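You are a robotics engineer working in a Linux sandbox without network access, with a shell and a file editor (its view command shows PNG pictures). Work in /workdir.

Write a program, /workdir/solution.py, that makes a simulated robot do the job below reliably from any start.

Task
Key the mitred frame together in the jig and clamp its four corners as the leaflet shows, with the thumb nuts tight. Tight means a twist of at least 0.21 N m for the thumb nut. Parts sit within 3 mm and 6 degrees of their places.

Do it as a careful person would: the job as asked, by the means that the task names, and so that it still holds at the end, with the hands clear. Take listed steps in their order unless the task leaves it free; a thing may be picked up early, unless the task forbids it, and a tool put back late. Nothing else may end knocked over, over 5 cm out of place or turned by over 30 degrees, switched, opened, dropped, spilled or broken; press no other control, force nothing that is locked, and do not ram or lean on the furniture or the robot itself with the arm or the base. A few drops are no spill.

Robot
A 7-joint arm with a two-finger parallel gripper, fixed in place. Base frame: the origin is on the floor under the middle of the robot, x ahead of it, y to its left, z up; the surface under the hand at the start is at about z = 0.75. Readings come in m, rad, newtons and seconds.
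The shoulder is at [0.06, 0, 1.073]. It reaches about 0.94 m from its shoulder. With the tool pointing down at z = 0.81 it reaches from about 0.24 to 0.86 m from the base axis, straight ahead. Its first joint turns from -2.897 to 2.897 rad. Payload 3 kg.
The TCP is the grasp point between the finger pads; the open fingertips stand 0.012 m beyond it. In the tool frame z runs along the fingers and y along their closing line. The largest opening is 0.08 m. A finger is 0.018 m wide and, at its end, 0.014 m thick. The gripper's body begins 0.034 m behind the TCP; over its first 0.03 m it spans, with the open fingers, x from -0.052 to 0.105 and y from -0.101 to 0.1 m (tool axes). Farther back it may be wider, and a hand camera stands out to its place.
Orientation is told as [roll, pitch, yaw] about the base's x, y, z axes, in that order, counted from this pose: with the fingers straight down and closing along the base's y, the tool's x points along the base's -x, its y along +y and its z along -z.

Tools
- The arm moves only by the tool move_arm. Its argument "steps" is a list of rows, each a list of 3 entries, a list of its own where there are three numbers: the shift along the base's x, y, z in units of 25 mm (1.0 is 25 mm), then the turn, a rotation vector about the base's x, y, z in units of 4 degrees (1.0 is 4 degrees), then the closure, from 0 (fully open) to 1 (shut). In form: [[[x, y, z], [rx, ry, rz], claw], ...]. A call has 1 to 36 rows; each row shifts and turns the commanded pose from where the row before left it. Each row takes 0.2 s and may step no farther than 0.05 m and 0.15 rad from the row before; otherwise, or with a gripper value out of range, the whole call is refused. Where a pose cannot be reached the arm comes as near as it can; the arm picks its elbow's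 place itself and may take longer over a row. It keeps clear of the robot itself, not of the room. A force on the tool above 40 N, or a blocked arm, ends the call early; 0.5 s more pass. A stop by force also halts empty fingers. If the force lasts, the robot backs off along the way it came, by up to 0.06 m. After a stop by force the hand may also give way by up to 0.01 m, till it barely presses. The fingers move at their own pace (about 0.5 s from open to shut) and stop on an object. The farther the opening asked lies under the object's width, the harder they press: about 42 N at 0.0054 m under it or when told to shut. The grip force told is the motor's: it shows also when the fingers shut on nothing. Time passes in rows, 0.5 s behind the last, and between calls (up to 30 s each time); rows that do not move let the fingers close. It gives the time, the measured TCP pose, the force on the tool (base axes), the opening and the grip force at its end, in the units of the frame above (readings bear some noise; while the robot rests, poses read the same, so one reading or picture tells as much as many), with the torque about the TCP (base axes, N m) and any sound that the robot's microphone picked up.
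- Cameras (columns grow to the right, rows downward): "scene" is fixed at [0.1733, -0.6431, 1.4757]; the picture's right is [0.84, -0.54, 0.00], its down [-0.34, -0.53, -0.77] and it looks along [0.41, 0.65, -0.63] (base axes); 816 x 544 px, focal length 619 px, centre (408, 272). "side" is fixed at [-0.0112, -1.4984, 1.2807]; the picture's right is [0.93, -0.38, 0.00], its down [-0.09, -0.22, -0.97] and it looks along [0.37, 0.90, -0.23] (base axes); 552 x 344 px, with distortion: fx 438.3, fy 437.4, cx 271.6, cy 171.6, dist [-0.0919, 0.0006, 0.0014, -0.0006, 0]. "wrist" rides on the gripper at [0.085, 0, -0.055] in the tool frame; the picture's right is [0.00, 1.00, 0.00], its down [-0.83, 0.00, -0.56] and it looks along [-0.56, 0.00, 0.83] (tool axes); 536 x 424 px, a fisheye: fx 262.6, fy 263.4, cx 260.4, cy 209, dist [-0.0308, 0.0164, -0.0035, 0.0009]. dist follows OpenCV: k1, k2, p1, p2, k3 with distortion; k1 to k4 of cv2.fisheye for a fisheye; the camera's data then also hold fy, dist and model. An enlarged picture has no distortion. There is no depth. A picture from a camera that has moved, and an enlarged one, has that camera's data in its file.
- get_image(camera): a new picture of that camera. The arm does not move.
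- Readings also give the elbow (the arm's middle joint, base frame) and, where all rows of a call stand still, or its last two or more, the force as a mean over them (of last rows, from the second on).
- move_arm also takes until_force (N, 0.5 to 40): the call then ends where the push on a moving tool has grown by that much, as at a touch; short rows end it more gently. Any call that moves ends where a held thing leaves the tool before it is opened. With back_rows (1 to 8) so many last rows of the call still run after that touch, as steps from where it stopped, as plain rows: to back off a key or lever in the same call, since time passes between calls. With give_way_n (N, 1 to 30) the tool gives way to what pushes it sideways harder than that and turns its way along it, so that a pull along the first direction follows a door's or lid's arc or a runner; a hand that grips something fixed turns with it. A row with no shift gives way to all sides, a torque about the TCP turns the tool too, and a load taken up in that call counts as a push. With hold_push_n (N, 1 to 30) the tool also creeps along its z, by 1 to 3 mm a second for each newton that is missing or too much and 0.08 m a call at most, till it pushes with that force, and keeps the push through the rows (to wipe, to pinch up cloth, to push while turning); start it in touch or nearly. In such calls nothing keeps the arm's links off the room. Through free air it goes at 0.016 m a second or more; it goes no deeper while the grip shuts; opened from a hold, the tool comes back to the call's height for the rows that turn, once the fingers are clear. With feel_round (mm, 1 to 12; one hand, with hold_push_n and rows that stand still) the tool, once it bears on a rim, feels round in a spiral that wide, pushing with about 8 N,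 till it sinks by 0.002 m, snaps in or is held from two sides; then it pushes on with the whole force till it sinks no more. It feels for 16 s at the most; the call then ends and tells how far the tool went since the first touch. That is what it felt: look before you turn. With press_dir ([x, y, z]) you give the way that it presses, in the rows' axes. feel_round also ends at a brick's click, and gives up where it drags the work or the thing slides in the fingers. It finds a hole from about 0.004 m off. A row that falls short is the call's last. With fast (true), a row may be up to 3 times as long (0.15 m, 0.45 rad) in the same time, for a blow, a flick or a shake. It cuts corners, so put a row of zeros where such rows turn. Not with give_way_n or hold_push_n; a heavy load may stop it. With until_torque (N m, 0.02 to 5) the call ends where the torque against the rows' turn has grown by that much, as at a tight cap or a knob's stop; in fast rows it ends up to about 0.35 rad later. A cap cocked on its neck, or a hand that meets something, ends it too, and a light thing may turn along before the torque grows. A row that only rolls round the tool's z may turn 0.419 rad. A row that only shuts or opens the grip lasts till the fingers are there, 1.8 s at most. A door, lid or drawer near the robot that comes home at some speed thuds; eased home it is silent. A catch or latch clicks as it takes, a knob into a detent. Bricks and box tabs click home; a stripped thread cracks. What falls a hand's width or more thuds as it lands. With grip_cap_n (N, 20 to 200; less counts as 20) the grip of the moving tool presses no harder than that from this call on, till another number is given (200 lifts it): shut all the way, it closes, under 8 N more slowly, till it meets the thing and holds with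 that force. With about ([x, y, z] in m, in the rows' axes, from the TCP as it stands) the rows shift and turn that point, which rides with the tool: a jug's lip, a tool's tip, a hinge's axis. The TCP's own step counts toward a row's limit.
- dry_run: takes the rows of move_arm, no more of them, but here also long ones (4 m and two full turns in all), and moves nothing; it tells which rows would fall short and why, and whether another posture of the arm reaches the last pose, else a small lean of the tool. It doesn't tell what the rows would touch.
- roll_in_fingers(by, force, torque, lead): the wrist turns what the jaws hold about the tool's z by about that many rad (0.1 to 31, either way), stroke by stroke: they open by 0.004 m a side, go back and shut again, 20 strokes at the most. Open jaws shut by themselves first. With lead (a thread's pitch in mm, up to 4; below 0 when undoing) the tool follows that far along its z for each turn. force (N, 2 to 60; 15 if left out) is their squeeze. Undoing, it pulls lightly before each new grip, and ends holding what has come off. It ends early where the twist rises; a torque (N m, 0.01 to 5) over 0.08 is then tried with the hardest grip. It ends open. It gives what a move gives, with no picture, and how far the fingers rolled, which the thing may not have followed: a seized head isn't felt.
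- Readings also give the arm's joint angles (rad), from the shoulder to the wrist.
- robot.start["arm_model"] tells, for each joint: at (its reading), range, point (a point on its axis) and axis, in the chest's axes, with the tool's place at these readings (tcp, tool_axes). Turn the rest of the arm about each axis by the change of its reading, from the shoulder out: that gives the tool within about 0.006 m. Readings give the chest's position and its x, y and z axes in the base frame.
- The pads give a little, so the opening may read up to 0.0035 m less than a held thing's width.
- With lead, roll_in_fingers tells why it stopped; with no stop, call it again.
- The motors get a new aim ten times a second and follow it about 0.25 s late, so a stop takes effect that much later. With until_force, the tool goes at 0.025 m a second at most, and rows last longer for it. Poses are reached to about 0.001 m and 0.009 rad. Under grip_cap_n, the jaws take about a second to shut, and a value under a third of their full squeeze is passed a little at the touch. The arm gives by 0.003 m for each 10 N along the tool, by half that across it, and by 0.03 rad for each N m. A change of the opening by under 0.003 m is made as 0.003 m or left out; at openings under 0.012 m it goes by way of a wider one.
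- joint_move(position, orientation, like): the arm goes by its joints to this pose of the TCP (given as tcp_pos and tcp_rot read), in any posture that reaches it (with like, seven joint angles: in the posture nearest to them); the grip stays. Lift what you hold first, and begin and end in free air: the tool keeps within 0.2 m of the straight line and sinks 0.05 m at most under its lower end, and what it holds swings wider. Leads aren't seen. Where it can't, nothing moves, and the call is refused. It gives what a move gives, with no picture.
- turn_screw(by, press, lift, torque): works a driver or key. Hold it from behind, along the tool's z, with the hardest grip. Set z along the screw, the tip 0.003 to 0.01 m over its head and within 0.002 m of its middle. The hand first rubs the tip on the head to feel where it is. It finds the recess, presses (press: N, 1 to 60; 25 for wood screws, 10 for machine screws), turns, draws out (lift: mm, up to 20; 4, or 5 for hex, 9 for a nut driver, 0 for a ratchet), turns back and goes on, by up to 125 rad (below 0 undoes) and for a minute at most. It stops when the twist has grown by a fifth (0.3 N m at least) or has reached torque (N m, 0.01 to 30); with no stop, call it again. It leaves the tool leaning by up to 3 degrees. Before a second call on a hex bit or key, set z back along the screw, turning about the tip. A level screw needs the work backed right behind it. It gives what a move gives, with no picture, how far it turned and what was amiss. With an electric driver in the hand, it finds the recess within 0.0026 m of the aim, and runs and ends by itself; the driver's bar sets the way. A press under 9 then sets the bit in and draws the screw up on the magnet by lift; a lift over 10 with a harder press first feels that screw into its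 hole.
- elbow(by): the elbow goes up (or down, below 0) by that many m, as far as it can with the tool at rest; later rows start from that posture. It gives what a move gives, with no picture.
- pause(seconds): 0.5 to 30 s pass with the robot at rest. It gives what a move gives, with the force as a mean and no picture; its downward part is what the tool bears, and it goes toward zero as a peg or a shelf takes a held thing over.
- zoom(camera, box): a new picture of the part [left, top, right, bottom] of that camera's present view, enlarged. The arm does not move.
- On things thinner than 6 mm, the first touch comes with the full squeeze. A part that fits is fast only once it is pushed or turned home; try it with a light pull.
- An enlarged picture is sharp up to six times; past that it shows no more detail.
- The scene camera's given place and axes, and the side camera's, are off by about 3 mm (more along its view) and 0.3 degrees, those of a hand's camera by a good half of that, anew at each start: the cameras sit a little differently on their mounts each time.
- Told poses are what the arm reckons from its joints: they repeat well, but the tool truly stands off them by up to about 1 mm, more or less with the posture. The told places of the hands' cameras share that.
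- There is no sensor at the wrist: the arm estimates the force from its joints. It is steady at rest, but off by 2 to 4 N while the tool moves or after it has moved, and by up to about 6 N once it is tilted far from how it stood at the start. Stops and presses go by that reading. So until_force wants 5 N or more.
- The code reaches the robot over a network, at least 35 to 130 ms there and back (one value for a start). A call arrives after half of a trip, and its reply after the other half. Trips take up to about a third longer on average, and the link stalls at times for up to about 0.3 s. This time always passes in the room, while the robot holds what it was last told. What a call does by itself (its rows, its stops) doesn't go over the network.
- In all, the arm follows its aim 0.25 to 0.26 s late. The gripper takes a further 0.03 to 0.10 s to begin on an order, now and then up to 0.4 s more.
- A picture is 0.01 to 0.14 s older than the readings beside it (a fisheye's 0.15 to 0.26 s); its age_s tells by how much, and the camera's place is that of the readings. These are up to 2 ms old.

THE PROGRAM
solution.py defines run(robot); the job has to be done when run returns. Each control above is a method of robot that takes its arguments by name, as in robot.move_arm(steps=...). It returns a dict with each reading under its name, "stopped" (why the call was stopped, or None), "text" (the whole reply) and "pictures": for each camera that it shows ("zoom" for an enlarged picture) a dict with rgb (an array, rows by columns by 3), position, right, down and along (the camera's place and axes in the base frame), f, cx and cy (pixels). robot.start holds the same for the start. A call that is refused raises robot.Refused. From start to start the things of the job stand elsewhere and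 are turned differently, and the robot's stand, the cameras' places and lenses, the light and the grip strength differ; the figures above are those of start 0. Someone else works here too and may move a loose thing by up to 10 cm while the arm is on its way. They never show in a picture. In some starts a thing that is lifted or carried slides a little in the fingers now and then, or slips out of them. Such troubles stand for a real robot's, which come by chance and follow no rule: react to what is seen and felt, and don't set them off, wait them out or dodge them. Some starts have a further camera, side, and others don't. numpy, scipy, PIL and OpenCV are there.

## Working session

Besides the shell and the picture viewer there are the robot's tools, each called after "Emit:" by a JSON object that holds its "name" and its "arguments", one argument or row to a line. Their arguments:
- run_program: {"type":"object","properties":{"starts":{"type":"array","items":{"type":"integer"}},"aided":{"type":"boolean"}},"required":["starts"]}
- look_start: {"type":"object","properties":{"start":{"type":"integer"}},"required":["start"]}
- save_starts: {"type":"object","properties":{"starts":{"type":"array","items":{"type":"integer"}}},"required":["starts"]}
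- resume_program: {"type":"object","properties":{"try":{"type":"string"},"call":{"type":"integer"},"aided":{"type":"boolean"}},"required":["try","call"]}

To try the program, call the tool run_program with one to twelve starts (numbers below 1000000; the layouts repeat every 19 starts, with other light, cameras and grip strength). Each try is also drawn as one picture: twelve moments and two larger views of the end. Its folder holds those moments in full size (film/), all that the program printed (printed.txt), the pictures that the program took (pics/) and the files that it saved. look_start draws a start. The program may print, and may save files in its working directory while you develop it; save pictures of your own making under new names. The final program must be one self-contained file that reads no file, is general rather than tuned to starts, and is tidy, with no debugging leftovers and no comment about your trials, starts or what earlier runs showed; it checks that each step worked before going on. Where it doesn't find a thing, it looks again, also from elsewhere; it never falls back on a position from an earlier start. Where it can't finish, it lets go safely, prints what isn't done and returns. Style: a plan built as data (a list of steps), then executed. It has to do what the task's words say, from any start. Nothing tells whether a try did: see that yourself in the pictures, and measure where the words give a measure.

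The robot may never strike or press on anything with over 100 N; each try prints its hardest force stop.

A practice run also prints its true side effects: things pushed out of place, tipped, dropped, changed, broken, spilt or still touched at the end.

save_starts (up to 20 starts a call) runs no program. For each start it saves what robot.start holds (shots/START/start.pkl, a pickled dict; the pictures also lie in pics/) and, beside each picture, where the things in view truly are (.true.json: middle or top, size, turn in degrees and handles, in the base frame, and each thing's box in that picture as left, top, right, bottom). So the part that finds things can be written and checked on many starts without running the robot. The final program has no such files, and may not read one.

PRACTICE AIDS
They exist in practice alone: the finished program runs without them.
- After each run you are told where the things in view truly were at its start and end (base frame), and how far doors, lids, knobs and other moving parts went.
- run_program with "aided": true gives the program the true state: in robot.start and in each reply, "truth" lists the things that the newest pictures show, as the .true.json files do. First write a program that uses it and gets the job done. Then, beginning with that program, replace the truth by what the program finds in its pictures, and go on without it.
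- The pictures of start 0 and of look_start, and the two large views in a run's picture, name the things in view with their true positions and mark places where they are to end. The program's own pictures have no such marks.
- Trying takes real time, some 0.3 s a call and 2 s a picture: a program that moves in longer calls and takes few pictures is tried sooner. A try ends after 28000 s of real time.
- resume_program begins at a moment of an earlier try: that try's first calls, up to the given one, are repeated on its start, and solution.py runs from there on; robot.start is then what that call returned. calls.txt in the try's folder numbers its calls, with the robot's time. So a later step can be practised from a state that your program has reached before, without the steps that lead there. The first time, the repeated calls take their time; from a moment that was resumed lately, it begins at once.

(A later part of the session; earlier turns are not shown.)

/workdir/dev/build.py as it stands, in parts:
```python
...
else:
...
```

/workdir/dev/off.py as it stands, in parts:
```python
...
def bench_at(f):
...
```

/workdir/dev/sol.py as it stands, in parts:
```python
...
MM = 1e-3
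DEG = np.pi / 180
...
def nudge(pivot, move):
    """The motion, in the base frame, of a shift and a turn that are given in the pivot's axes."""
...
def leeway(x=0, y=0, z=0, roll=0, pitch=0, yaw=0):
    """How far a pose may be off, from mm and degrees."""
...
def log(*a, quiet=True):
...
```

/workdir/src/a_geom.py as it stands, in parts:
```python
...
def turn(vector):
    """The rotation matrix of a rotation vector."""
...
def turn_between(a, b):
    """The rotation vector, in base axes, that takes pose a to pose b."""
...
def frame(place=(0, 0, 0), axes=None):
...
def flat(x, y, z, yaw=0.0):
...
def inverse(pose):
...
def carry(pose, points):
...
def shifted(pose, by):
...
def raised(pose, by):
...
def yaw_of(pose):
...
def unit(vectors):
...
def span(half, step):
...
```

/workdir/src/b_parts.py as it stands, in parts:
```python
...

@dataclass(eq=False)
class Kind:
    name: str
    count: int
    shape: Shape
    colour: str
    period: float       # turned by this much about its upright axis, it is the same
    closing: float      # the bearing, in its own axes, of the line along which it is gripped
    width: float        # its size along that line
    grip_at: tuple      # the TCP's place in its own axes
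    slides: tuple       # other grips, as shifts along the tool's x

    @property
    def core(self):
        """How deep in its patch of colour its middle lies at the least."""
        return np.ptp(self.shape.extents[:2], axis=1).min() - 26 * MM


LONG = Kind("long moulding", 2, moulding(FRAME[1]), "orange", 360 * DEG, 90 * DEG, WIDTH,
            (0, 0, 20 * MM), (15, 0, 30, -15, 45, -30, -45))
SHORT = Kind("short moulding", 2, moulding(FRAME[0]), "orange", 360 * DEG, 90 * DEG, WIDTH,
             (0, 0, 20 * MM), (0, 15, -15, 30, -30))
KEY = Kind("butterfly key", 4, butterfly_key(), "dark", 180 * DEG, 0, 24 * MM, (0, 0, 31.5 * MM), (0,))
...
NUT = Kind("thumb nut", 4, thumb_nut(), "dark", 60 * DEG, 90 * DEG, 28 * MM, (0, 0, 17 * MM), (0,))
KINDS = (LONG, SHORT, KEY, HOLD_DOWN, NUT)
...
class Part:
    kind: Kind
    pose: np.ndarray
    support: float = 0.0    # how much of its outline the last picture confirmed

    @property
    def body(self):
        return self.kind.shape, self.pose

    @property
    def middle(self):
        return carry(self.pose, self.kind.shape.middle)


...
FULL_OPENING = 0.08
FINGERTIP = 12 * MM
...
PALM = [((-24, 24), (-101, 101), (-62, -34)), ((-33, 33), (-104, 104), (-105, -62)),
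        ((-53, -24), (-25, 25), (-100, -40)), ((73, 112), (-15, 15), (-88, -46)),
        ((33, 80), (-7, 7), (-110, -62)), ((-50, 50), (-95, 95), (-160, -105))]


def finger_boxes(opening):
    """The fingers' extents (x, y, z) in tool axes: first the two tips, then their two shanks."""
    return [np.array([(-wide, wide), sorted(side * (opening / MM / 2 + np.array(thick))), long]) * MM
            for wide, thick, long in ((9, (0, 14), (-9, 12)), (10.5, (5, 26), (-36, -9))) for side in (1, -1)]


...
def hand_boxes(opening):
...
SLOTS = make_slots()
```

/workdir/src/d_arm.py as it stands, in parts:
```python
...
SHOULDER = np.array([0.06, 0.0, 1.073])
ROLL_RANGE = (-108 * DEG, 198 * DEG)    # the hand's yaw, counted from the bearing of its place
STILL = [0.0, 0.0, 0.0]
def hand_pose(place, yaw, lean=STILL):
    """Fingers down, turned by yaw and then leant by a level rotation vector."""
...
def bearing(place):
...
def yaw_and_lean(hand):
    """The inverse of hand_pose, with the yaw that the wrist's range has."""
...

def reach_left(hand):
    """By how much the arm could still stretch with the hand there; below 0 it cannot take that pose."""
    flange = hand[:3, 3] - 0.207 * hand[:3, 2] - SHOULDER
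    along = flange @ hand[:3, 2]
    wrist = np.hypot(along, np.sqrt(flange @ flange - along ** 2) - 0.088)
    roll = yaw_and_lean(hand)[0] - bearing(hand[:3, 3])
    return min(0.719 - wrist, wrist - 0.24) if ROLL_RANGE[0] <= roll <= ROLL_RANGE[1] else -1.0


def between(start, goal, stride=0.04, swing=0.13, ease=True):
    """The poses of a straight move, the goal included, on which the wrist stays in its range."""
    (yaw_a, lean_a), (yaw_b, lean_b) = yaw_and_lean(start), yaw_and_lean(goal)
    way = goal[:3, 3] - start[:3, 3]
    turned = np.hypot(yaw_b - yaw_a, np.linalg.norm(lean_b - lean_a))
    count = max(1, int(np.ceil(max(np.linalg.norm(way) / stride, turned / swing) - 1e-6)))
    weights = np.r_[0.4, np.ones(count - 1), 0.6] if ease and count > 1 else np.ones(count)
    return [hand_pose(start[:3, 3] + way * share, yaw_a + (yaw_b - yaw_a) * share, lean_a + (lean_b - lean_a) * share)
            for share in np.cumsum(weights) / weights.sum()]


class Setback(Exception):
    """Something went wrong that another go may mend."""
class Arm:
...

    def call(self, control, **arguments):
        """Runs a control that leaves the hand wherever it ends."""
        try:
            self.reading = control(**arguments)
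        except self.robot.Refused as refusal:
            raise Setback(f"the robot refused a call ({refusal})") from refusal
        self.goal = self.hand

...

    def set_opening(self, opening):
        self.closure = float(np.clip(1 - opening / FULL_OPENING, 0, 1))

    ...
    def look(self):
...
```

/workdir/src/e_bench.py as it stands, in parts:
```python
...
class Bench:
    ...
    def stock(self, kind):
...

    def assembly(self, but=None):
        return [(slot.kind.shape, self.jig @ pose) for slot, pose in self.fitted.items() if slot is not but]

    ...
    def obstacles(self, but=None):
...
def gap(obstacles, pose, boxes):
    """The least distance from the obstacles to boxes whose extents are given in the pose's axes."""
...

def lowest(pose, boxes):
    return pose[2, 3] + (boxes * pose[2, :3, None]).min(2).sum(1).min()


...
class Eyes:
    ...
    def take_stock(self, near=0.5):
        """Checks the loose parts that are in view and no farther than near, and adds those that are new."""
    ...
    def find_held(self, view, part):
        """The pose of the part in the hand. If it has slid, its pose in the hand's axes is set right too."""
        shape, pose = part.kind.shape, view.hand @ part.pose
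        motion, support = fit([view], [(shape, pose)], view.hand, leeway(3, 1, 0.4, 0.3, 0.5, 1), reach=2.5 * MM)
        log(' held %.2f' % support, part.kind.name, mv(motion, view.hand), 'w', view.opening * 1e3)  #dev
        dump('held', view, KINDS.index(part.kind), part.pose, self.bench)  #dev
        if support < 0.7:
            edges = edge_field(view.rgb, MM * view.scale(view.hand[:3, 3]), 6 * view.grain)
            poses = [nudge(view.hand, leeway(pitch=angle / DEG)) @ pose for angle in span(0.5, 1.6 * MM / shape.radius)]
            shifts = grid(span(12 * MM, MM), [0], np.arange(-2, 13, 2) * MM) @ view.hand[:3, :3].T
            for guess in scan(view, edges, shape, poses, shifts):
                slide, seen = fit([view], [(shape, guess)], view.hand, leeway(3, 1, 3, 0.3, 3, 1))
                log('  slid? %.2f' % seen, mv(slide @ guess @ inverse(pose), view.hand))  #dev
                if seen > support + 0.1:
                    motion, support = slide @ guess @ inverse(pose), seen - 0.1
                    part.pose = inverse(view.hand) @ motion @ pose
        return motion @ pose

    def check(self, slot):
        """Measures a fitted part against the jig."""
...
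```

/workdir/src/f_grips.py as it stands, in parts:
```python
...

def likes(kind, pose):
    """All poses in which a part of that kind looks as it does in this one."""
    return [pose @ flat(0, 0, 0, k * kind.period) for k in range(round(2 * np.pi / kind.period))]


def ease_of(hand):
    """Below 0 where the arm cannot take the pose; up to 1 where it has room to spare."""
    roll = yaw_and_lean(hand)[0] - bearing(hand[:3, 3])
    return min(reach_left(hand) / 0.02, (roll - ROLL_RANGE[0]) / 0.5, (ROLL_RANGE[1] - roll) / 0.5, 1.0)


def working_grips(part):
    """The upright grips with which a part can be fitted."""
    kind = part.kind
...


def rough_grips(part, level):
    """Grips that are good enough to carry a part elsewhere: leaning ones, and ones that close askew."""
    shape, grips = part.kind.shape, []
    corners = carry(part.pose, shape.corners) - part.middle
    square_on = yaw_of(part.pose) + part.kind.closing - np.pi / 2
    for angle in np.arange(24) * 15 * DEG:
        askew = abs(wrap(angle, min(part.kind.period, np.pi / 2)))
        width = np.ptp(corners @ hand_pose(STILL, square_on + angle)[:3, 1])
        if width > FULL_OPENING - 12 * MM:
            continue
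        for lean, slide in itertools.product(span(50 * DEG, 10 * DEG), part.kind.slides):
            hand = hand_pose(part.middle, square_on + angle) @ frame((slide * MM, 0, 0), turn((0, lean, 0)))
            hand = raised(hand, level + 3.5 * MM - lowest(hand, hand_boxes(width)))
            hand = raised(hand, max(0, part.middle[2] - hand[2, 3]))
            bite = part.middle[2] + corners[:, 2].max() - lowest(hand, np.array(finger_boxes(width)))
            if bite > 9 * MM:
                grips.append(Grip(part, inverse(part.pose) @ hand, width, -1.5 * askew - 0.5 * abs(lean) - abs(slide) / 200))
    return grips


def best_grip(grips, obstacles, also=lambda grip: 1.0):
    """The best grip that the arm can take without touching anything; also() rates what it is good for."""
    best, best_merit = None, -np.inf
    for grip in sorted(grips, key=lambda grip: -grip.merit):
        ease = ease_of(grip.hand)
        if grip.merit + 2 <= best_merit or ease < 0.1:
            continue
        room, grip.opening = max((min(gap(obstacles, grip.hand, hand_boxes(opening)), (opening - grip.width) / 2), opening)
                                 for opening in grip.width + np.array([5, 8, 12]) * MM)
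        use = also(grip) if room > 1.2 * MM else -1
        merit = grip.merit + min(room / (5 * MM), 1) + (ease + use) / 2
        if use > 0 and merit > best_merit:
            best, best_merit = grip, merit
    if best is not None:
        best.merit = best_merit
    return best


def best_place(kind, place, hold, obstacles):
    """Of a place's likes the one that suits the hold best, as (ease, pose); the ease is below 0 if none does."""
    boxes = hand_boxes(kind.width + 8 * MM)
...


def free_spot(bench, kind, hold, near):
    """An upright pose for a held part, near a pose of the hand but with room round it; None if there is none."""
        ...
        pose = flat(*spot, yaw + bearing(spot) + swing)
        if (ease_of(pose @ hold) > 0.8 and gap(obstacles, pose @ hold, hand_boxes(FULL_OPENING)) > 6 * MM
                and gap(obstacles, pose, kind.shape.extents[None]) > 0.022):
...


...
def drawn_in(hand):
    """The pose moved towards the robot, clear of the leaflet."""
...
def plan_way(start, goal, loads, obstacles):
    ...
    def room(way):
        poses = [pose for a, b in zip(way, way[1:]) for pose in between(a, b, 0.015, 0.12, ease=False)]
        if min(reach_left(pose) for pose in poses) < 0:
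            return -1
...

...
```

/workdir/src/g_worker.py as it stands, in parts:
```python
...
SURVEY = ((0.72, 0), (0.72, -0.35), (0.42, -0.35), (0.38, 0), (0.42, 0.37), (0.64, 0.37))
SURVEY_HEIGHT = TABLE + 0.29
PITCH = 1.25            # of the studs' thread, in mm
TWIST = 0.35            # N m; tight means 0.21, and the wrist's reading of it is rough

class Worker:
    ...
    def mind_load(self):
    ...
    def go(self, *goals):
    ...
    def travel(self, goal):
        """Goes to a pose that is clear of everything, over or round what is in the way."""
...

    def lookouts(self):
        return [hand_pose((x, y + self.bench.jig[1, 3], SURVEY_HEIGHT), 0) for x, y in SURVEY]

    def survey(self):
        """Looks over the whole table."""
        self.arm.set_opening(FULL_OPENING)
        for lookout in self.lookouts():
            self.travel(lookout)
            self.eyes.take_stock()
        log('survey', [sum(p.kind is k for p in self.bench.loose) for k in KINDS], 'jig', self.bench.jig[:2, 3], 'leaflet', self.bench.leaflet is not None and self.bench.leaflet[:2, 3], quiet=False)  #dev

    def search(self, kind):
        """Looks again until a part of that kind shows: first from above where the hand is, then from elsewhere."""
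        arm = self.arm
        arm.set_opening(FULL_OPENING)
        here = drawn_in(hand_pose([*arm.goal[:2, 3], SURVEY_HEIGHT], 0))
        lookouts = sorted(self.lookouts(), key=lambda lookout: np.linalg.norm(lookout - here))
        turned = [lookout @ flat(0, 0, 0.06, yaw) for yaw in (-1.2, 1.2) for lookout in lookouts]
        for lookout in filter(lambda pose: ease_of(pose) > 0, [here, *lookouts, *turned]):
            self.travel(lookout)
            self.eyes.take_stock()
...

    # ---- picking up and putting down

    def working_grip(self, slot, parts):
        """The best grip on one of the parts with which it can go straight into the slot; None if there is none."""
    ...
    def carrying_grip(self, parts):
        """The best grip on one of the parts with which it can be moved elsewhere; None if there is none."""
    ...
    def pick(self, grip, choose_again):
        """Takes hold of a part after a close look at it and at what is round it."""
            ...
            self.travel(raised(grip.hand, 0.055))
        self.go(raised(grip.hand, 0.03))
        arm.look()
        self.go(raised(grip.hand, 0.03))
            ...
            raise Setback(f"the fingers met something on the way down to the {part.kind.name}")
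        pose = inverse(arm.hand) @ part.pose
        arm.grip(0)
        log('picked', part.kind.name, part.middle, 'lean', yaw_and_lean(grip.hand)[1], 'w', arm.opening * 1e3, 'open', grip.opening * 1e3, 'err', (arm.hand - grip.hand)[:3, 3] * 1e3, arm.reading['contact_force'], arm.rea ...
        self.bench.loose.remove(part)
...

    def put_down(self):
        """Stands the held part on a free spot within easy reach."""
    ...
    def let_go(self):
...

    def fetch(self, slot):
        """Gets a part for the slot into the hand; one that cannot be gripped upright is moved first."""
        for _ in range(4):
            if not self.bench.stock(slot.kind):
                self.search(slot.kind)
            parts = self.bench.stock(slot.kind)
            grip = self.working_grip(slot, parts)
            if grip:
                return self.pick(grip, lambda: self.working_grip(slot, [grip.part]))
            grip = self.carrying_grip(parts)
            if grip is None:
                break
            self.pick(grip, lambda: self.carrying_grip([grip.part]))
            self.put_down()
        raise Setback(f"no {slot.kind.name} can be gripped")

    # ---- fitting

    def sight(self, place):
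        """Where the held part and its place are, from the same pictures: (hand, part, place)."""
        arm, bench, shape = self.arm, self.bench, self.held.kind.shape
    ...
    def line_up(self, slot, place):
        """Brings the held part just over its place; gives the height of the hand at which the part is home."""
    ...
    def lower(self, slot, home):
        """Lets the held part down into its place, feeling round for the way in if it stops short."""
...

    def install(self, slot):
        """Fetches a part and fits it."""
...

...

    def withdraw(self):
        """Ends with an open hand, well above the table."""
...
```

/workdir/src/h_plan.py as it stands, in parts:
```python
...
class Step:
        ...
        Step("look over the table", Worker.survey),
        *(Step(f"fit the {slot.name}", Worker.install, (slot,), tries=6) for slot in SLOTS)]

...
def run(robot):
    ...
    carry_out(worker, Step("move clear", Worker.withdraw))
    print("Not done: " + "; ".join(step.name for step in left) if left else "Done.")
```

```bash
cd /workdir && python3 - <<'E'
def sub(p, a, b, n=1):
    s=open(p).read(); assert s.count(a)>=1, (p,a); open(p,'w').write(s.replace(a,b))
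def between(p, start, end, new):
    s=open(p).read(); i=s.index(start); j=s.index(end,i) if end else len(s); open(p,'w').write(s[:i]+new+s[j:])
D='/workdir/src/d_arm.py'
between(D,'def reach_left','def between','''def wrist_of(hand):
    """Where the forearm ends."""
    flange = hand[:3, 3] - 0.207 * hand[:3, 2]
    return flange + 0.088 * unit((SHOULDER - flange) @ hand[:3, :2] @ hand[:3, :2].T)


def roll_of(hand):
    return yaw_and_lean(hand)[0] - bearing(hand[:3, 3])


def reach_left(hand):
    """By how much the arm could still stretch or fold with the hand there; below 0 it cannot."""
    stretch = np.linalg.norm(wrist_of(hand) - SHOULDER)
    return min(0.719 - stretch, stretch - 0.24)


def ease_of(hand):
    """Below 0 where the arm cannot take the pose; up to 1 where it has room to spare."""
    roll = roll_of(hand)
    return min(reach_left(hand) / 0.02, (roll - ROLL_RANGE[0]) / 0.5, (ROLL_RANGE[1] - roll) / 0.5, 1.0)


''')
sub(D,'''    def set_opening(self''','''    def roll(self, angle, step=24 * DEG, **options):
        """Turns the hand about the upright through its TCP; tells whether it got to the end."""
        count = int(np.ceil(abs(angle) / step - 1e-6))
        pivot = frame(self.goal[:3, 3])
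        return self.run([nudge(pivot, leeway(yaw=share * angle / DEG)) @ self.goal
                         for share in np.arange(1, count + 1) / count], rest=2, **options)

    def set_opening(self''')
sub(D,'''    def call(self, control''','''    @property
    def twist(self):
        """How hard the thing in the fingers resists being turned clockwise."""
        return self.reading["wrist_torque"][2]

    def call(self, control''')
B='/workdir/src/b_parts.py'
sub(B,'''    support: float = 0.0    # how much of its outline the last picture confirmed
''','''    support: float = 0.0    # how much of its outline the last picture confirmed
    tried: tuple = ()       # where in its own axes grips on it have failed
''')
sub(B,'''def finger_boxes(''','''FOREARM = np.array([((-150, 50), (-90, 90), (-52, 50))]) * MM    # from the wrist, with x away from the shoulder


def finger_boxes(''')
sub(B,'''(-160, -105))]


FOREARM''','''(-160, -105))]
FOREARM''')
E_='/workdir/src/e_bench.py'
sub(E_,'''    def assembly(self, but=None):''','''    def missing(self):
        """How many things are not accounted for."""
        known = [part.kind for part in self.loose] + [slot.kind for slot in self.fitted]
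        return sum(max(0, kind.count - known.count(kind)) for kind in KINDS) + (self.leaflet is None)

    def assembly(self, but=None):''')
sub(E_,'''def lowest(pose''','''def room_for(obstacles, hand, opening):
    """The least distance from the obstacles to the hand and the forearm."""
    wrist = wrist_of(hand)
    return min(gap(obstacles, hand, hand_boxes(opening)), gap(obstacles, flat(*wrist, bearing(wrist)), FOREARM))


def lowest(pose''')
F='/workdir/src/f_grips.py'
between(F,'@dataclass\nclass Grip','def likes','''@dataclass
class Grip:
    part: Part
    hold: np.ndarray    # the hand's pose in the part's axes, once the fingers have shut
    width: float
    merit: float
    askew: tuple = (0, 0, 0)    # the turn that the fingers give the part as they shut
    opening: float = FULL_OPENING

    @property
    def gripped(self):
        """The part's pose once the fingers have shut."""
        return nudge(frame(self.part.middle), np.r_[STILL, self.askew]) @ self.part.pose

    @property
    def hand(self):
        return self.gripped @ self.hold


''')
between(F,'def ease_of','def working_grips','')
between(F,'def rough_grips','def best_place','''def rough_grips(part, level):
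    """Grips that are good enough to carry a part elsewhere: leaning ones, and ones that close askew."""
    kind, grips = part.kind, []
    corners = carry(part.pose, kind.shape.corners)
    side = min(kind.period, np.pi / 2)
    for yaw, twist, tilt in itertools.product(np.arange(0, 6.2, side), span(side / 2, 15 * DEG), span(10 * DEG, 5 * DEG)):
        upright = hand_pose(part.middle, yaw_of(part.pose) + kind.closing - np.pi / 2 + yaw + twist)
        width = np.ptp(corners @ upright[:3, 1])
        if width > FULL_OPENING - 12 * MM:
            continue
        for lean, slide in itertools.product(span(50 * DEG, 10 * DEG), kind.slides):
            hand = upright @ frame((slide * MM, 0, 0), turn((0, lean, 0)) @ turn((tilt, 0, 0)))
            short = np.clip(15 * MM - reach_left(hand), 0, 11 * MM)
            hand = shifted(hand, short * unit(SHOULDER - hand[:3, 3]) @ hand[:3, ::2] @ hand[:3, ::2].T)
            hand = raised(hand, max(0, level + 3 * MM - lowest(hand, hand_boxes(width + 10 * MM))))
            if reach_left(hand) < 0:
                continue
            pads = [lowest(hand, np.array([((-9 * MM, 9 * MM), (y, y), (0, FINGERTIP))])) for y in (-width / 2, width / 2)]
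            if corners[:, 2].max() - max(pads) > 7 * MM:
                askew = turn_between(upright @ frame(axes=turn((0, 0, twist)) @ turn((0, lean, 0))), hand)
                grip = Grip(part, None, np.ptp(corners @ hand[:3, 1]),
                            -1.5 * abs(twist) - 2.5 * abs(tilt) - 0.7 * abs(lean) - abs(slide) / 200, askew)
                grip.hold = inverse(grip.gripped) @ hand
                grips.append(grip)
    return grips


def best_grip(grips, obstacles, also=lambda grip: 1.0):
    """The best grip that the arm can take without touching anything; also() rates what it is good for."""
    for grip in grips:
        grip.merit += ease_of(grip.hand) / 2 - sum(abs(grip.hold - hold).max() < 4 * MM for hold in grip.part.tried)
    best, best_merit = None, -np.inf
    for grip in sorted(grips, key=lambda grip: -grip.merit):
        hand = grip.hand
        if grip.merit + 1.5 <= best_merit or ease_of(hand) < 0.1:
            continue
        room, grip.opening = max((min(room_for(obstacles, hand, opening), (opening - grip.width) / 2), opening)
                                 for opening in grip.width + np.array([5, 8, 12]) * MM)
        use = also(grip) if room > 1.2 * MM else -1
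        merit = grip.merit + min(room / (5 * MM), 1) + use / 2
        if use > 0 and merit > best_merit:
            best, best_merit = grip, merit
    if best is not None:
        best.merit = best_merit
    return best


''')
sub(F,'gap(obstacles, pose @ hold, hand_boxes(FULL_OPENING)) > 6 * MM','room_for(obstacles, pose @ hold, FULL_OPENING) > 6 * MM')
sub(F,'if min(reach_left(pose) for pose in poses) < 0:','if min(ease_of(pose) for pose in poses) < 0:')
sub(F,'''def free_spot(''','''def free_stroke(point, obstacles):
    """The widest clockwise stroke of an upright hand at a point, in sixths of a turn: (first yaw, angle)."""
    yaws = bearing(point) + np.mean(ROLL_RANGE) + span(140 * DEG, 10 * DEG)
    rooms = np.array([gap(obstacles, hand_pose(point, yaw), np.array(PALM) * MM) for yaw in yaws])
    for sixths in (4, 3, 2, 1):
        runs = np.lib.stride_tricks.sliding_window_view(rooms, 6 * sixths + 3).min(1)
        first = np.argmax(runs - abs(np.arange(len(runs)) - len(runs) / 2) * 1e-5)
        if runs[first] > 7 * MM or sixths == 1:
            log(' stroke', sixths * 60, 'room', runs[first] * 1e3, quiet=sixths == 4)  #dev
            return yaws[first + 6 * sixths + 2], sixths * 60 * DEG


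def free_spot(''')
G='/workdir/src/g_worker.py'
between(G,'    def lookouts','    # ---- picking up','''    def survey(self):
        """Looks over the table until everything is accounted for: first from over the hand, then from elsewhere."""
        arm, bench = self.arm, self.bench
        arm.set_opening(FULL_OPENING)
        here = drawn_in(hand_pose([*arm.goal[:2, 3], SURVEY_HEIGHT], 0))
        lookouts = [hand_pose((x, y + bench.jig[1, 3], SURVEY_HEIGHT), 0) for x, y in SURVEY]
        if bench.loose or bench.fitted:
            lookouts = [here, *sorted(lookouts, key=lambda lookout: np.linalg.norm(lookout - here))]
        lookouts += [lookout @ flat(0, 0, 0.07, yaw) for yaw in (-1.2, 1.2) for lookout in lookouts]
        for lookout in lookouts:
            if bench.missing() and ease_of(lookout) > 0:
                self.travel(lookout)
                self.eyes.take_stock()
        self.unfound = bench.missing()
        log('survey', [len(bench.stock(k)) for k in KINDS], 'missing', self.unfound, 'jig', bench.jig[:2, 3], 'leaflet', bench.leaflet is not None and (bench.leaflet[:2, 3], yaw_of(bench.leaflet)), quiet=not self.unfound)  #dev

''')
sub(G,'''hand's axes

    # ---- getting about''','''hand's axes
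        self.unfound = 0        # how many things the last survey did not find

    # ---- getting about''')
sub(G,'''        self.go(raised(grip.hand, 0.03))
        arm.look()''','''        part.tried += (grip.hold,)
        self.go(raised(grip.hand, 0.03))
        arm.look()''')
sub(G,"pose = inverse(arm.hand) @ part.pose\n","pose = inverse(arm.hand) @ grip.gripped\n")
sub(G,"'lean', yaw_and_lean(grip.hand)[1],","'lean', yaw_and_lean(grip.hand)[1], 'askew', np.array(grip.askew), 'reach', reach_left(grip.hand),")
between(G,'    def fetch','    # ---- fitting','''    def fetch(self, slot):
        """Gets a part for the slot into the hand. If none can be gripped upright, it or a neighbour is moved first."""
        bench = self.bench
        for _ in range(5):
            if bench.missing() > self.unfound or not bench.stock(slot.kind):
                self.survey()
            parts = bench.stock(slot.kind)
            if not parts:
                raise Setback(f"no {slot.kind.name} is to be seen")
            grip = self.working_grip(slot, parts)
            if grip:
                return self.pick(grip, lambda: self.working_grip(slot, [grip.part]))
            grip = self.carrying_grip(parts) or self.carrying_grip(bench.neighbours(parts))
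            if grip is None:
                break
            self.pick(grip, lambda: self.carrying_grip([grip.part]))
            self.put_down()
        raise Setback(f"no {slot.kind.name} can be gripped")

''')
sub(E_,'''    def missing(self):''','''    def neighbours(self, parts):
        """The other loose parts that lie within a finger's room of these."""
        points = np.vstack([carry(part.pose, part.kind.shape.bulk) for part in parts])
        return [part for part in self.loose
                if part not in parts and gap(points, part.pose, part.kind.shape.extents[None]) < 0.024]

    def missing(self):''')
between(G,'    def install','    def withdraw','''    def place(self, slot, place):
        """Sets the held part in its place; gives the height of the hand at which the part is home."""
        self.travel(raised(place, slot.rim + 20 * MM) @ inverse(self.held.pose))
        home = self.line_up(slot, place)
        self.lower(slot, home)
        return home

    def finish(self, slot, place):
        self.bench.fitted[slot] = inverse(self.bench.jig) @ place
        self.let_go()
        self.eyes.check(slot)

    def fit_part(self, slot):
        bench = self.bench
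        if not self.held:
            self.fetch(slot)
        place = best_place(slot.kind, bench.jig @ slot.place, inverse(self.held.pose), bench.obstacles())[1]
        self.place(slot, place)
        self.finish(slot, place)

    def fit_nut(self, slot):
        bench = self.bench
        if not self.held:
            self.fetch(slot)
        place = bench.jig @ slot.place
        yaw, stroke = free_stroke(carry(place, NUT.grip_at), bench.obstacles())
        place = flat(*place[:3, 3], yaw_of(hand_pose(STILL, yaw) @ self.held.pose))
        home = self.place(slot, place)
        height = self.arm.hand[2, 3] - home
        self.start_thread(stroke)
        self.held = None
        self.run_down(hand_pose([*self.arm.hand[:2, 3], home], yaw), height - stroke * LEAD, stroke)
        self.finish(slot, flat(*place[:3, 3], yaw_of(self.arm.hand)))

    def start_thread(self, stroke):
        """Turns the held nut under a light push, and tries with a light pull whether its thread has caught."""
        arm = self.arm
        arm.roll(-stroke, 12 * DEG, hold_push_n=6)
        arm.goal = before = arm.hand
        arm.run(between(before, raised(before, 9 * MM), 1.5 * MM, ease=False), rest=2, until_force=15)
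        self.mind_load()
        log(' pulled', (arm.hand - before)[2, 3] * 1e3, arm.reading['contact_force'], bool(arm.reading['stopped']))  #dev
        if arm.hand[2, 3] - before[2, 3] > 1.5 * MM:
            self.go(raised(arm.goal, 0.02))
            raise Setback("the nut's thread did not catch")

    def run_down(self, home, height, stroke):
        """Screws a nut down from a height, stroke by stroke, until it takes the twist. Each starts over home."""
        arm = self.arm
        while height > -2 * MM:
            arm.grip(NUT.width + 20 * MM)
            arm.goal = arm.hand
            arm.roll(yaw_and_lean(home)[0] - yaw_and_lean(arm.goal)[0])
            self.go(raised(home, max(0, height)))
            arm.grip(0)
            if abs(arm.opening - NUT.width) > 4 * MM:
                self.let_go()
                raise Setback("the nut has come off its stud")
            height -= stroke * LEAD
            log(' stroke', height * 1e3, (arm.hand - home)[:3, 3] * 1e3, arm.opening * 1e3, arm.reading['contact_force'])  #dev
            if height > 0.9 * MM:
                arm.roll(-stroke)
            elif self.tighten(stroke):
                return
        self.let_go()
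        raise Setback("the nut does not get tight")

    def tighten(self, stroke):
        """A slow stroke that ends where the nut takes the twist; tells whether it did."""
        arm = self.arm
        end = yaw_and_lean(arm.goal)[0] - stroke
        while yaw_and_lean(arm.hand)[0] - end > 3 * DEG:
            if arm.roll(end - yaw_and_lean(arm.goal)[0], 4 * DEG, until_torque=0.35) and arm.twist < TWIST / 2:
                break
            for _ in range(5):
                log('  twist', arm.twist, yaw_and_lean(arm.hand)[0] / DEG, arm.opening * 1e3, arm.reading['stopped'])  #dev
                if arm.twist > TWIST:
                    return True
                arm.roll(-3 * DEG)
        return False

''')
sub(G,'''PITCH = 1.25            # of the studs' thread, in mm
TWIST = 0.35            # N m; tight means 0.21, and the wrist's reading of it is rough''','''LEAD = 1.25 * MM / (2 * np.pi)      # of the studs' thread, for each radian
TWIST = 0.5                         # N m; tight means 0.21, and the wrist's reading may be off by 0.2''')
H='/workdir/src/h_plan.py'
sub(H,'''*(Step(f"fit the {slot.name}", Worker.install, (slot,), tries=6) for slot in SLOTS)]''','''*(Step(f"fit the {slot.name}", Worker.fit_part, (slot,), 6) for slot in SLOTS if slot.kind is not NUT),
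        *(Step(f"screw on the {slot.name}", Worker.fit_nut, (slot,), 6) for slot in SLOTS if slot.kind is NUT)]''')
sub(H,'''    print("Not done''','''    left = left[:1]  #dev
    print("Not done''')
E
python3 dev/build.py dev; cat > /tmp/t2.py <<'E'
import sys; sys.path.insert(0,'/workdir/dev')
from off import *
for run,kind in (('013_start17',KEY),('013_start5',SHORT)):
    f=sorted(glob.glob(f'/workdir/runs/{run}/ck/*.pkl'),key=lambda f:int(f.split('/')[-1][:-4]))[-1]
    b=bench_at(f)
    for p in b.stock(kind):
        t=time.time(); gs=rough_grips(p,0.75); t1=time.time()
        g=best_grip(gs,b.obstacles(but=p)); print(len(gs),t1-t,time.time()-t1)
        if g:
            y,l=yaw_and_lean(g.hand)
            print(round(y/DEG),l/DEG,'askew',g.askew/DEG,'reach %.1f'%(1e3*reach_left(g.hand)),'ease',ease_of(g.hand),'gap %.1f'%(1e3*room_for(b.obstacles(but=p),g.hand,g.opening)),g.hand[:3,3]-p.middle,g.merit,g.width,g.opening); print(g.hold)
            t=time.time(); b.loose.remove(p); print(free_spot(b,kind,g.hold,g.hand),time.time()-t)
            for s in SLOTS[-4:]: print(np.array(free_stroke(carry(b.jig@s.place,NUT.grip_at),b.obstacles()))/DEG)
E
dev/py /tmp/t2.py
```

```text
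42 0.13094425201416016 0.03652501106262207
182 [  5.53  -39.877   0.   ] askew [3.83  0.01  3.214] reach 4.3 ease 0.21299774733605226 gap 5.5 [-0.01  -0.001  0.006] 0.8996405266103227 0.026724533566031772 0.03872453356603177
[[-0.    -1.    -0.     0.   ]
 [-0.766  0.    -0.643  0.01 ]
 [ 0.643  0.    -0.766  0.02 ]
 [ 0.     0.     0.     1.   ]]
[[ 0.869  0.495  0.     0.61 ]
 [-0.495  0.869  0.    -0.329]
 [ 0.     0.     1.     0.75 ]
 [ 0.     0.     0.     1.   ]] 0.09139156341552734
[196.937 240.   ]
[176.205 240.   ]
[204.848 240.   ]
[176.754 240.   ]
35 0.050800323486328125 0.008973121643066406
149 [ -6.069 -19.676   0.   ] askew [ 4.007 -2.454  1.71 ] reach 7.6 ease 0.3819295870236661 gap 30.0 [-0.028  0.017  0.011] 1.0784525417333357 0.04162970090722051 0.05362970090722051
[[-0.94   0.    -0.342  0.033]
 [ 0.     1.     0.    -0.001]
 [ 0.342 -0.    -0.94   0.02 ]
 [ 0.     0.     0.     1.   ]]
[[-0.87  -0.493  0.     0.52 ]
 [ 0.493 -0.87   0.     0.421]
 [ 0.     0.     1.     0.75 ]
 [ 0.     0.     0.     1.   ]] 0.008289813995361328
[185.94 240.  ]
[164.314 240.   ]
[190.334 240.   ]
[159.915 240.   ]
```

Emit:
{"name": "run_program", "arguments": {
  "starts": [5,17,2,1,3,7]
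}}

```text
start 5: the program ran to its end; ended at 882 s after 641 calls; force stops 0; side effects: none; picture: runs/018_start5/film.png
truly, at the start (base frame, m): long mitred moulding middle [0.582, 0.221, 0.759], turned -2.0 degrees; short mitred moulding middle [0.698, 0.398, 0.759], turned -6.0 degrees; long mitred moulding middle [0.636, 0.285, 0.759], turned 2.0 degrees; short mitred moulding middle [0.699, 0.535, 0.759], turned 148.0 degrees; butterfly key middle [0.74, -0.223, 0.764], turned -146.0 degrees; corner hold-down middle [0.454, -0.339, 0.765], turned -164.0 degrees; butterfly key middle [0.697, -0.407, 0.764], turned 122.0 degrees; corner hold-down middle [0.48, -0.241, 0.765], turned -2.0 degrees; butterfly key middle [0.587, -0.233, 0.764], turned 132.0 degrees; corner hold-down middle [0.679, -0.353, 0.765], turned -1.0 degrees; butterfly key middle [0.524, -0.293, 0.764], turned 9.0 degrees; corner hold-down middle [0.865, -0.285, 0.765], turned -68.0 degrees; thumb nut middle [0.637, -0.241, 0.759], turned -63.0 degrees; thumb nut middle [0.465, -0.021, 0.759], turned 132.0 degrees; thumb nut middle [0.751, -0.398, 0.759], turned -137.0 degrees; thumb nut middle [0.629, -0.408, 0.759], turned 175.0 degrees
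truly, at the end (base frame, m): long mitred moulding middle [0.593, -0.001, 0.777], turned -90.0 degrees; short mitred moulding middle [0.666, 0.102, 0.777], turned 180.0 degrees; long mitred moulding middle [0.737, -0.001, 0.777], turned 90.0 degrees; short mitred moulding middle [0.665, -0.103, 0.777], turned 0.0 degrees; butterfly key middle [0.738, 0.005, 0.8], turned -74.0 degrees; corner hold-down middle [0.454, -0.339, 0.765], turned -164.0 degrees; butterfly key middle [0.594, 0.102, 0.782], turned 45.0 degrees; corner hold-down middle [0.48, -0.241, 0.765], turned -2.0 degrees; butterfly key middle [0.737, 0.102, 0.782], turned 132.0 degrees; corner hold-down middle [0.679, -0.353, 0.765], turned -1.0 degrees; butterfly key middle [0.737, -0.103, 0.782], turned 45.0 degrees; corner hold-down middle [0.865, -0.285, 0.765], turned -68.0 degrees; thumb nut middle [0.637, -0.241, 0.759], turned -63.0 degrees; thumb nut middle [0.465, -0.021, 0.759], turned 132.0 degrees; thumb nut middle [0.751, -0.398, 0.759], turned -137.0 degrees; thumb nut middle [0.629, -0.408, 0.759], turned 175.0 degrees
fit the right short moulding: the short moulding is not where it was
fit the far left butterfly key: the butterfly key slipped out of the fingers
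 277.9 survey [0, 0, 3, 4, 4] missing 1 jig [0.6643,0.0013] leaflet (array([0.84981888, 0.06970845]), (0.12447088518017081))
 463.8 survey [0, 0, 0, 4, 4] missing 1 jig [0.6643,0.0013] leaflet (array([0.84981888, 0.06970845]), (0.12447088518017081))
fit the near right butterfly key: no butterfly key is to be seen
 543.5 survey [0, 0, 0, 4, 4] missing 1 jig [0.6643,0.0013] leaflet (array([0.84981888, 0.06970845]), (0.12447088518017081))
fit the near right butterfly key: no butterfly key is to be seen
 629.5 survey [0, 0, 0, 4, 4] missing 1 jig [0.6643,0.0013] leaflet (array([0.84981888, 0.06970845]), (0.12447088518017081))
fit the near right butterfly key: no butterfly key is to be seen
 708.5 survey [0, 0, 0, 4, 4] missing 1 jig [0.6643,0.0013] leaflet (array([0.84981888, 0.06970845]), (0.12447088518017081))
fit the near right butterfly key: no butterfly key is to be seen
 793.5 survey [0, 0, 0, 4, 4] missing 1 jig [0.6643,0.0013] leaflet (array([0.84981888, 0.06970845]), (0.12447088518017081))
fit the near right butterfly key: no butterfly key is to be seen
 875.3 survey [0, 0, 0, 4, 4] missing 1 jig [0.6643,0.0013] leaflet (array([0.84981888, 0.06970845]), (0.12447088518017081))
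fit the near right butterfly key: no butterfly key is to be seen
Not done: fit the near right butterfly key

start 17: the program ran to its end; ended at 861 s after 592 calls; force stops 5, the hardest at 54 N; side effects: none; picture: runs/018_start17/film.png
truly, at the start (base frame, m): long mitred moulding middle [0.602, 0.373, 0.759], turned 177.0 degrees; short mitred moulding middle [0.763, 0.531, 0.759], turned 16.0 degrees; long mitred moulding middle [0.662, 0.437, 0.759], turned 0.0 degrees; short mitred moulding middle [0.515, 0.535, 0.759], turned -29.0 degrees; butterfly key middle [0.731, -0.22, 0.764], turned -44.0 degrees; corner hold-down middle [0.472, -0.1, 0.765], turned -5.0 degrees; butterfly key middle [0.946, -0.12, 0.764], turned 90.0 degrees; corner hold-down middle [0.531, -0.288, 0.765], turned 82.0 degrees; butterfly key middle [0.61, -0.079, 0.764], turned -49.0 degrees; corner hold-down middle [0.722, -0.124, 0.765], turned -112.0 degrees; butterfly key middle [0.836, -0.135, 0.764], turned -170.0 degrees; corner hold-down middle [0.634, -0.18, 0.765], turned 79.0 degrees; thumb nut middle [0.352, -0.161, 0.759], turned -113.0 degrees; thumb nut middle [0.468, 0.08, 0.759], turned 92.0 degrees; thumb nut middle [0.444, -0.276, 0.759], turned 88.0 degrees; thumb nut middle [0.765, -0.052, 0.759], turned -6.0 degrees
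truly, at the end (base frame, m): long mitred moulding middle [0.593, 0.15, 0.777], turned -90.0 degrees; short mitred moulding middle [0.665, 0.048, 0.777], turned 0.0 degrees; long mitred moulding middle [0.737, 0.15, 0.777], turned 90.0 degrees; short mitred moulding middle [0.665, 0.252, 0.777], turned -180.0 degrees; butterfly key middle [0.737, 0.047, 0.782], turned 45.0 degrees; corner hold-down middle [0.566, 0.022, 0.783], turned 45.0 degrees; butterfly key middle [0.593, 0.048, 0.782], turned -45.0 degrees; corner hold-down middle [0.566, 0.279, 0.783], turned -45.0 degrees; butterfly key middle [0.737, 0.252, 0.782], turned -46.0 degrees; corner hold-down middle [0.764, 0.28, 0.783], turned -135.0 degrees; butterfly key middle [0.593, 0.252, 0.782], turned 46.0 degrees; corner hold-down middle [0.764, 0.021, 0.783], turned 135.0 degrees; thumb nut middle [0.352, -0.161, 0.759], turned -113.0 degrees; thumb nut middle [0.771, 0.286, 0.807], turned -70.0 degrees; thumb nut middle [0.551, 0.39, 0.759], turned -147.0 degrees; thumb nut middle [0.765, -0.052, 0.759], turned -6.0 degrees
screw on the far left thumb nut: a move ended early (stopped in row 5: the force on the tool passed its limit at 50 N (the readings are from after the stop); the commanded pose is now the measured one)
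screw on the far left thumb nut: a move ended early (stopped in row 3: the force on the tool passed its limit at 40 N (the readings are from after the stop); the commanded pose is now the measured one)
 706.9 survey [0, 0, 0, 0, 3] missing 1 jig [0.6646,0.1509] leaflet (array([0.84908169, 0.1945147 ]), (-0.07485845062308116))
screw on the far left thumb nut: the thumb nut does not go into its place
screw on the far left thumb nut: the thumb nut does not go into its place
screw on the far left thumb nut: the thumb nut does not go into its place
screw on the far left thumb nut: the thumb nut does not go into its place
Not done: screw on the far left thumb nut

start 2: the program ran to its end; ended at 1109 s after 712 calls; force stops 1, the hardest at 44 N; side effects: none; picture: runs/018_start2/film.png
truly, at the start (base frame, m): long mitred moulding middle [0.7, 0.322, 0.759], turned 174.0 degrees; short mitred moulding middle [0.679, 0.472, 0.759], turned 1.0 degrees; long mitred moulding middle [0.646, 0.39, 0.759], turned 0.0 degrees; short mitred moulding middle [0.489, 0.547, 0.759], turned 43.0 degrees; butterfly key middle [0.839, 0.175, 0.764], turned 146.0 degrees; corner hold-down middle [0.616, -0.434, 0.765], turned -113.0 degrees; butterfly key middle [0.616, -0.333, 0.764], turned 65.0 degrees; corner hold-down middle [0.457, 0.054, 0.765], turned -118.0 degrees; butterfly key middle [0.847, -0.014, 0.764], turned 33.0 degrees; corner hold-down middle [0.47, -0.172, 0.765], turned 142.0 degrees; butterfly key middle [0.504, -0.293, 0.764], turned 2.0 degrees; corner hold-down middle [0.9, -0.197, 0.765], turned -91.0 degrees; thumb nut middle [0.763, -0.168, 0.759], turned -151.0 degrees; thumb nut middle [0.716, -0.248, 0.759], turned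 83.0 degrees; thumb nut middle [0.888, -0.279, 0.759], turned -75.0 degrees; thumb nut middle [0.391, -0.255, 0.759], turned 24.0 degrees
truly, at the end (base frame, m): long mitred moulding middle [0.737, 0.1, 0.777], turned 90.0 degrees; short mitred moulding middle [0.665, 0.202, 0.777], turned 180.0 degrees; long mitred moulding middle [0.593, 0.101, 0.777], turned -90.0 degrees; short mitred moulding middle [0.665, -0.002, 0.777], turned 0.0 degrees; butterfly key middle [0.593, -0.001, 0.782], turned 134.0 degrees; corner hold-down middle [0.763, 0.229, 0.783], turned -135.0 degrees; butterfly key middle [0.737, 0.202, 0.782], turned 135.0 degrees; corner hold-down middle [0.764, -0.028, 0.783], turned 135.0 degrees; butterfly key middle [0.593, 0.202, 0.782], turned -135.0 degrees; corner hold-down middle [0.566, 0.229, 0.783], turned -45.0 degrees; butterfly key middle [0.737, -0.002, 0.782], turned 44.0 degrees; corner hold-down middle [0.566, -0.03, 0.783], turned 45.0 degrees; thumb nut middle [0.771, -0.036, 0.807], turned -46.0 degrees; thumb nut middle [0.771, 0.236, 0.807], turned -131.0 degrees; thumb nut middle [0.559, -0.036, 0.807], turned 84.0 degrees; thumb nut middle [0.559, 0.236, 0.807], turned -126.0 degrees
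fit the near long moulding: the fingers met something on the way down to the long moulding
fit the near long moulding: the long moulding is not where it was
screw on the near left thumb nut: the thumb nut slipped out of the fingers
Done.

start 1: the program ran to its end; ended at 697 s after 482 calls; force stops 0; side effects: none; picture: runs/018_start1/film.png
truly, at the start (base frame, m): long mitred moulding middle [0.712, 0.22, 0.759], turned -2.0 degrees; short mitred moulding middle [0.656, 0.407, 0.759], turned 1.0 degrees; long mitred moulding middle [0.702, 0.279, 0.759], turned 1.0 degrees; short mitred moulding middle [0.684, 0.524, 0.759], turned -2.0 degrees; butterfly key middle [0.62, -0.352, 0.764], turned 71.0 degrees; corner hold-down middle [0.781, -0.235, 0.765], turned -118.0 degrees; butterfly key middle [0.807, -0.364, 0.764], turned 12.0 degrees; corner hold-down middle [0.551, -0.381, 0.765], turned 15.0 degrees; butterfly key middle [0.473, -0.133, 0.764], turned -162.0 degrees; corner hold-down middle [0.676, -0.457, 0.765], turned -131.0 degrees; butterfly key middle [0.657, -0.221, 0.764], turned 177.0 degrees; corner hold-down middle [0.357, -0.109, 0.765], turned -168.0 degrees; thumb nut middle [0.591, -0.247, 0.759], turned -154.0 degrees; thumb nut middle [0.494, -0.226, 0.759], turned -16.0 degrees; thumb nut middle [0.671, -0.267, 0.759], turned -132.0 degrees; thumb nut middle [0.747, -0.384, 0.759], turned -173.0 degrees
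truly, at the end (base frame, m): long mitred moulding middle [0.737, -0.001, 0.777], turned 90.0 degrees; short mitred moulding middle [0.665, 0.102, 0.777], turned -180.0 degrees; long mitred moulding middle [0.593, 0.0, 0.777], turned -90.0 degrees; short mitred moulding middle [0.665, -0.103, 0.777], turned 0.0 degrees; butterfly key middle [0.592, 0.102, 0.782], turned -135.0 degrees; corner hold-down middle [0.781, -0.235, 0.765], turned -118.0 degrees; butterfly key middle [0.855, -0.356, 0.762], turned -170.0 degrees; corner hold-down middle [0.551, -0.381, 0.765], turned 15.0 degrees; butterfly key middle [0.738, -0.102, 0.782], turned -134.0 degrees; corner hold-down middle [0.676, -0.457, 0.765], turned -131.0 degrees; butterfly key middle [0.737, 0.102, 0.782], turned -44.0 degrees; corner hold-down middle [0.357, -0.109, 0.765], turned -168.0 degrees; thumb nut middle [0.591, -0.247, 0.759], turned -154.0 degrees; thumb nut middle [0.494, -0.226, 0.759], turned -16.0 degrees; thumb nut middle [0.671, -0.267, 0.759], turned -132.0 degrees; thumb nut middle [0.747, -0.384, 0.759], turned -173.0 degrees
fit the near right butterfly key: the butterfly key slipped out of the fingers
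 356.2 survey [0, 0, 0, 4, 4] missing 1 jig [0.6655,0.0018] leaflet (array([ 0.88228345, -0.03336808]), (0.016929927154570406))
fit the near right butterfly key: no butterfly key is to be seen
 441.5 survey [0, 0, 0, 4, 4] missing 1 jig [0.6655,0.0018] leaflet (array([ 0.88228345, -0.03336808]), (0.016929927154570406))
fit the near right butterfly key: no butterfly key is to be seen
 523.9 survey [0, 0, 0, 4, 4] missing 1 jig [0.6655,0.0018] leaflet (array([ 0.88228345, -0.03336808]), (0.016929927154570406))
fit the near right butterfly key: no butterfly key is to be seen
 609.7 survey [0, 0, 0, 4, 4] missing 1 jig [0.6655,0.0018] leaflet (array([ 0.88228345, -0.03336808]), (0.016929927154570406))
fit the near right butterfly key: no butterfly key is to be seen
 691.7 survey [0, 0, 0, 4, 4] missing 1 jig [0.6655,0.0018] leaflet (array([ 0.88228345, -0.03336808]), (0.016929927154570406))
fit the near right butterfly key: no butterfly key is to be seen
Not done: fit the near right butterfly key

start 3: the program ran to its end; ended at 1134 s after 717 calls; force stops 1, the hardest at 53 N; side effects: none; picture: runs/018_start3/film.png
truly, at the start (base frame, m): long mitred moulding middle [0.625, 0.273, 0.759], turned -175.0 degrees; short mitred moulding middle [0.727, 0.431, 0.759], turned -6.0 degrees; long mitred moulding middle [0.638, 0.341, 0.759], turned 0.0 degrees; short mitred moulding middle [0.569, 0.563, 0.759], turned 66.0 degrees; butterfly key middle [0.714, -0.229, 0.764], turned 1.0 degrees; corner hold-down middle [0.553, -0.18, 0.765], turned 65.0 degrees; butterfly key middle [0.829, -0.221, 0.764], turned 136.0 degrees; corner hold-down middle [0.557, -0.392, 0.765], turned 44.0 degrees; butterfly key middle [0.75, -0.381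, 0.764], turned 11.0 degrees; corner hold-down middle [0.43, -0.218, 0.765], turned 103.0 degrees; butterfly key middle [0.702, -0.306, 0.764], turned -124.0 degrees; corner hold-down middle [0.846, -0.411, 0.765], turned -72.0 degrees; thumb nut middle [0.532, -0.272, 0.759], turned 58.0 degrees; thumb nut middle [0.656, -0.365, 0.759], turned -91.0 degrees; thumb nut middle [0.705, -0.18, 0.759], turned 10.0 degrees; thumb nut middle [0.888, -0.277, 0.759], turned 115.0 degrees
truly, at the end (base frame, m): long mitred moulding middle [0.737, 0.05, 0.777], turned 90.0 degrees; short mitred moulding middle [0.665, -0.052, 0.777], turned 0.0 degrees; long mitred moulding middle [0.593, 0.049, 0.777], turned -90.0 degrees; short mitred moulding middle [0.665, 0.152, 0.777], turned -180.0 degrees; butterfly key middle [0.737, -0.052, 0.782], turned 45.0 degrees; corner hold-down middle [0.764, -0.079, 0.783], turned 135.0 degrees; butterfly key middle [0.593, -0.053, 0.782], turned 135.0 degrees; corner hold-down middle [0.566, 0.179, 0.783], turned -45.0 degrees; butterfly key middle [0.593, 0.151, 0.782], turned -135.0 degrees; corner hold-down middle [0.765, 0.179, 0.783], turned -135.0 degrees; butterfly key middle [0.737, 0.152, 0.782], turned -45.0 degrees; corner hold-down middle [0.565, -0.079, 0.783], turned 45.0 degrees; thumb nut middle [0.559, 0.186, 0.807], turned -130.0 degrees; thumb nut middle [0.771, -0.086, 0.807], turned 20.0 degrees; thumb nut middle [0.771, 0.186, 0.807], turned 163.0 degrees; thumb nut middle [0.559, -0.086, 0.807], turned -101.0 degrees
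fit the far right hold-down: the hold-down does not go into its place
fit the far right hold-down: the hold-down does not go into its place
fit the far right hold-down: the hold-down does not go into its place
fit the near right hold-down: the fingers missed the hold-down
Done.

start 7: the program ran to its end; ended at 1640 s after 981 calls; force stops 5, the hardest at 57 N; side effects: none; picture: runs/018_start7/film.png
truly, at the start (base frame, m): long mitred moulding middle [0.727, 0.28, 0.759], turned 177.0 degrees; short mitred moulding middle [0.723, 0.418, 0.759], turned -2.0 degrees; long mitred moulding middle [0.741, 0.352, 0.759], turned -3.0 degrees; short mitred moulding middle [0.715, 0.565, 0.759], turned -98.0 degrees; butterfly key middle [0.617, -0.383, 0.764], turned 121.0 degrees; corner hold-down middle [0.382, -0.213, 0.765], turned -152.0 degrees; butterfly key middle [0.689, -0.288, 0.764], turned 170.0 degrees; corner hold-down middle [0.456, -0.317, 0.765], turned 147.0 degrees; butterfly key middle [0.715, -0.241, 0.764], turned 83.0 degrees; corner hold-down middle [0.631, -0.215, 0.765], turned -154.0 degrees; butterfly key middle [0.757, -0.349, 0.764], turned -164.0 degrees; corner hold-down middle [0.788, -0.243, 0.765], turned -15.0 degrees; thumb nut middle [0.497, -0.112, 0.759], turned 67.0 degrees; thumb nut middle [0.875, -0.174, 0.759], turned -25.0 degrees; thumb nut middle [0.84, -0.363, 0.759], turned -18.0 degrees; thumb nut middle [0.529, -0.178, 0.759], turned 100.0 degrees
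truly, at the end (base frame, m): long mitred moulding middle [0.643, 0.05, 0.777], turned -90.0 degrees; short mitred moulding middle [0.715, 0.152, 0.777], turned 180.0 degrees; long mitred moulding middle [0.787, 0.05, 0.777], turned 90.0 degrees; short mitred moulding middle [0.715, -0.052, 0.777], turned 0.0 degrees; butterfly key middle [0.643, -0.052, 0.782], turned 135.0 degrees; corner hold-down middle [0.615, -0.079, 0.783], turned 43.0 degrees; butterfly key middle [0.787, 0.152, 0.782], turned -45.0 degrees; corner hold-down middle [0.617, 0.179, 0.783], turned -45.0 degrees; butterfly key middle [0.787, -0.051, 0.782], turned 45.0 degrees; corner hold-down middle [0.815, 0.179, 0.783], turned -135.0 degrees; butterfly key middle [0.644, 0.152, 0.782], turned 45.0 degrees; corner hold-down middle [0.815, -0.079, 0.783], turned 135.0 degrees; thumb nut middle [0.821, 0.186, 0.807], turned -138.0 degrees; thumb nut middle [0.609, 0.186, 0.807], turned 161.0 degrees; thumb nut middle [0.609, -0.086, 0.807], turned 120.0 degrees; thumb nut middle [0.821, -0.086, 0.807], turned -173.0 degrees
fit the near right hold-down: no hold-down can be gripped
screw on the near right thumb nut: a move ended early (stopped in row 6: the force on the tool passed its limit at 50 N (the readings are from after the stop); the commanded pose is now the measured one)
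screw on the near right thumb nut: a move ended early (stopped in row 1: the force on the tool passed its limit at 46 N (the readings are from after the stop); the commanded pose is now the measured one)
1403.6 survey [0, 0, 0, 0, 0] missing 1 jig [0.7157,0.0504] leaflet (array([ 0.92612227, -0.03134247]), (-0.015518972666822726))
screw on the near right thumb nut: no thumb nut is to be seen
1482.2 survey [0, 0, 0, 0, 0] missing 1 jig [0.7157,0.0504] leaflet (array([ 0.92612227, -0.03134247]), (-0.015518972666822726))
screw on the near right thumb nut: no thumb nut is to be seen
1558.5 survey [0, 0, 0, 0, 0] missing 1 jig [0.7157,0.0504] leaflet (array([ 0.92612227, -0.03134247]), (-0.015518972666822726))
screw on the near right thumb nut: no thumb nut is to be seen
1635.0 survey [0, 0, 0, 0, 0] missing 1 jig [0.7157,0.0504] leaflet (array([ 0.92612227, -0.03134247]), (-0.015518972666822726))
screw on the near right thumb nut: no thumb nut is to be seen
Not done: screw on the near right thumb nut
```

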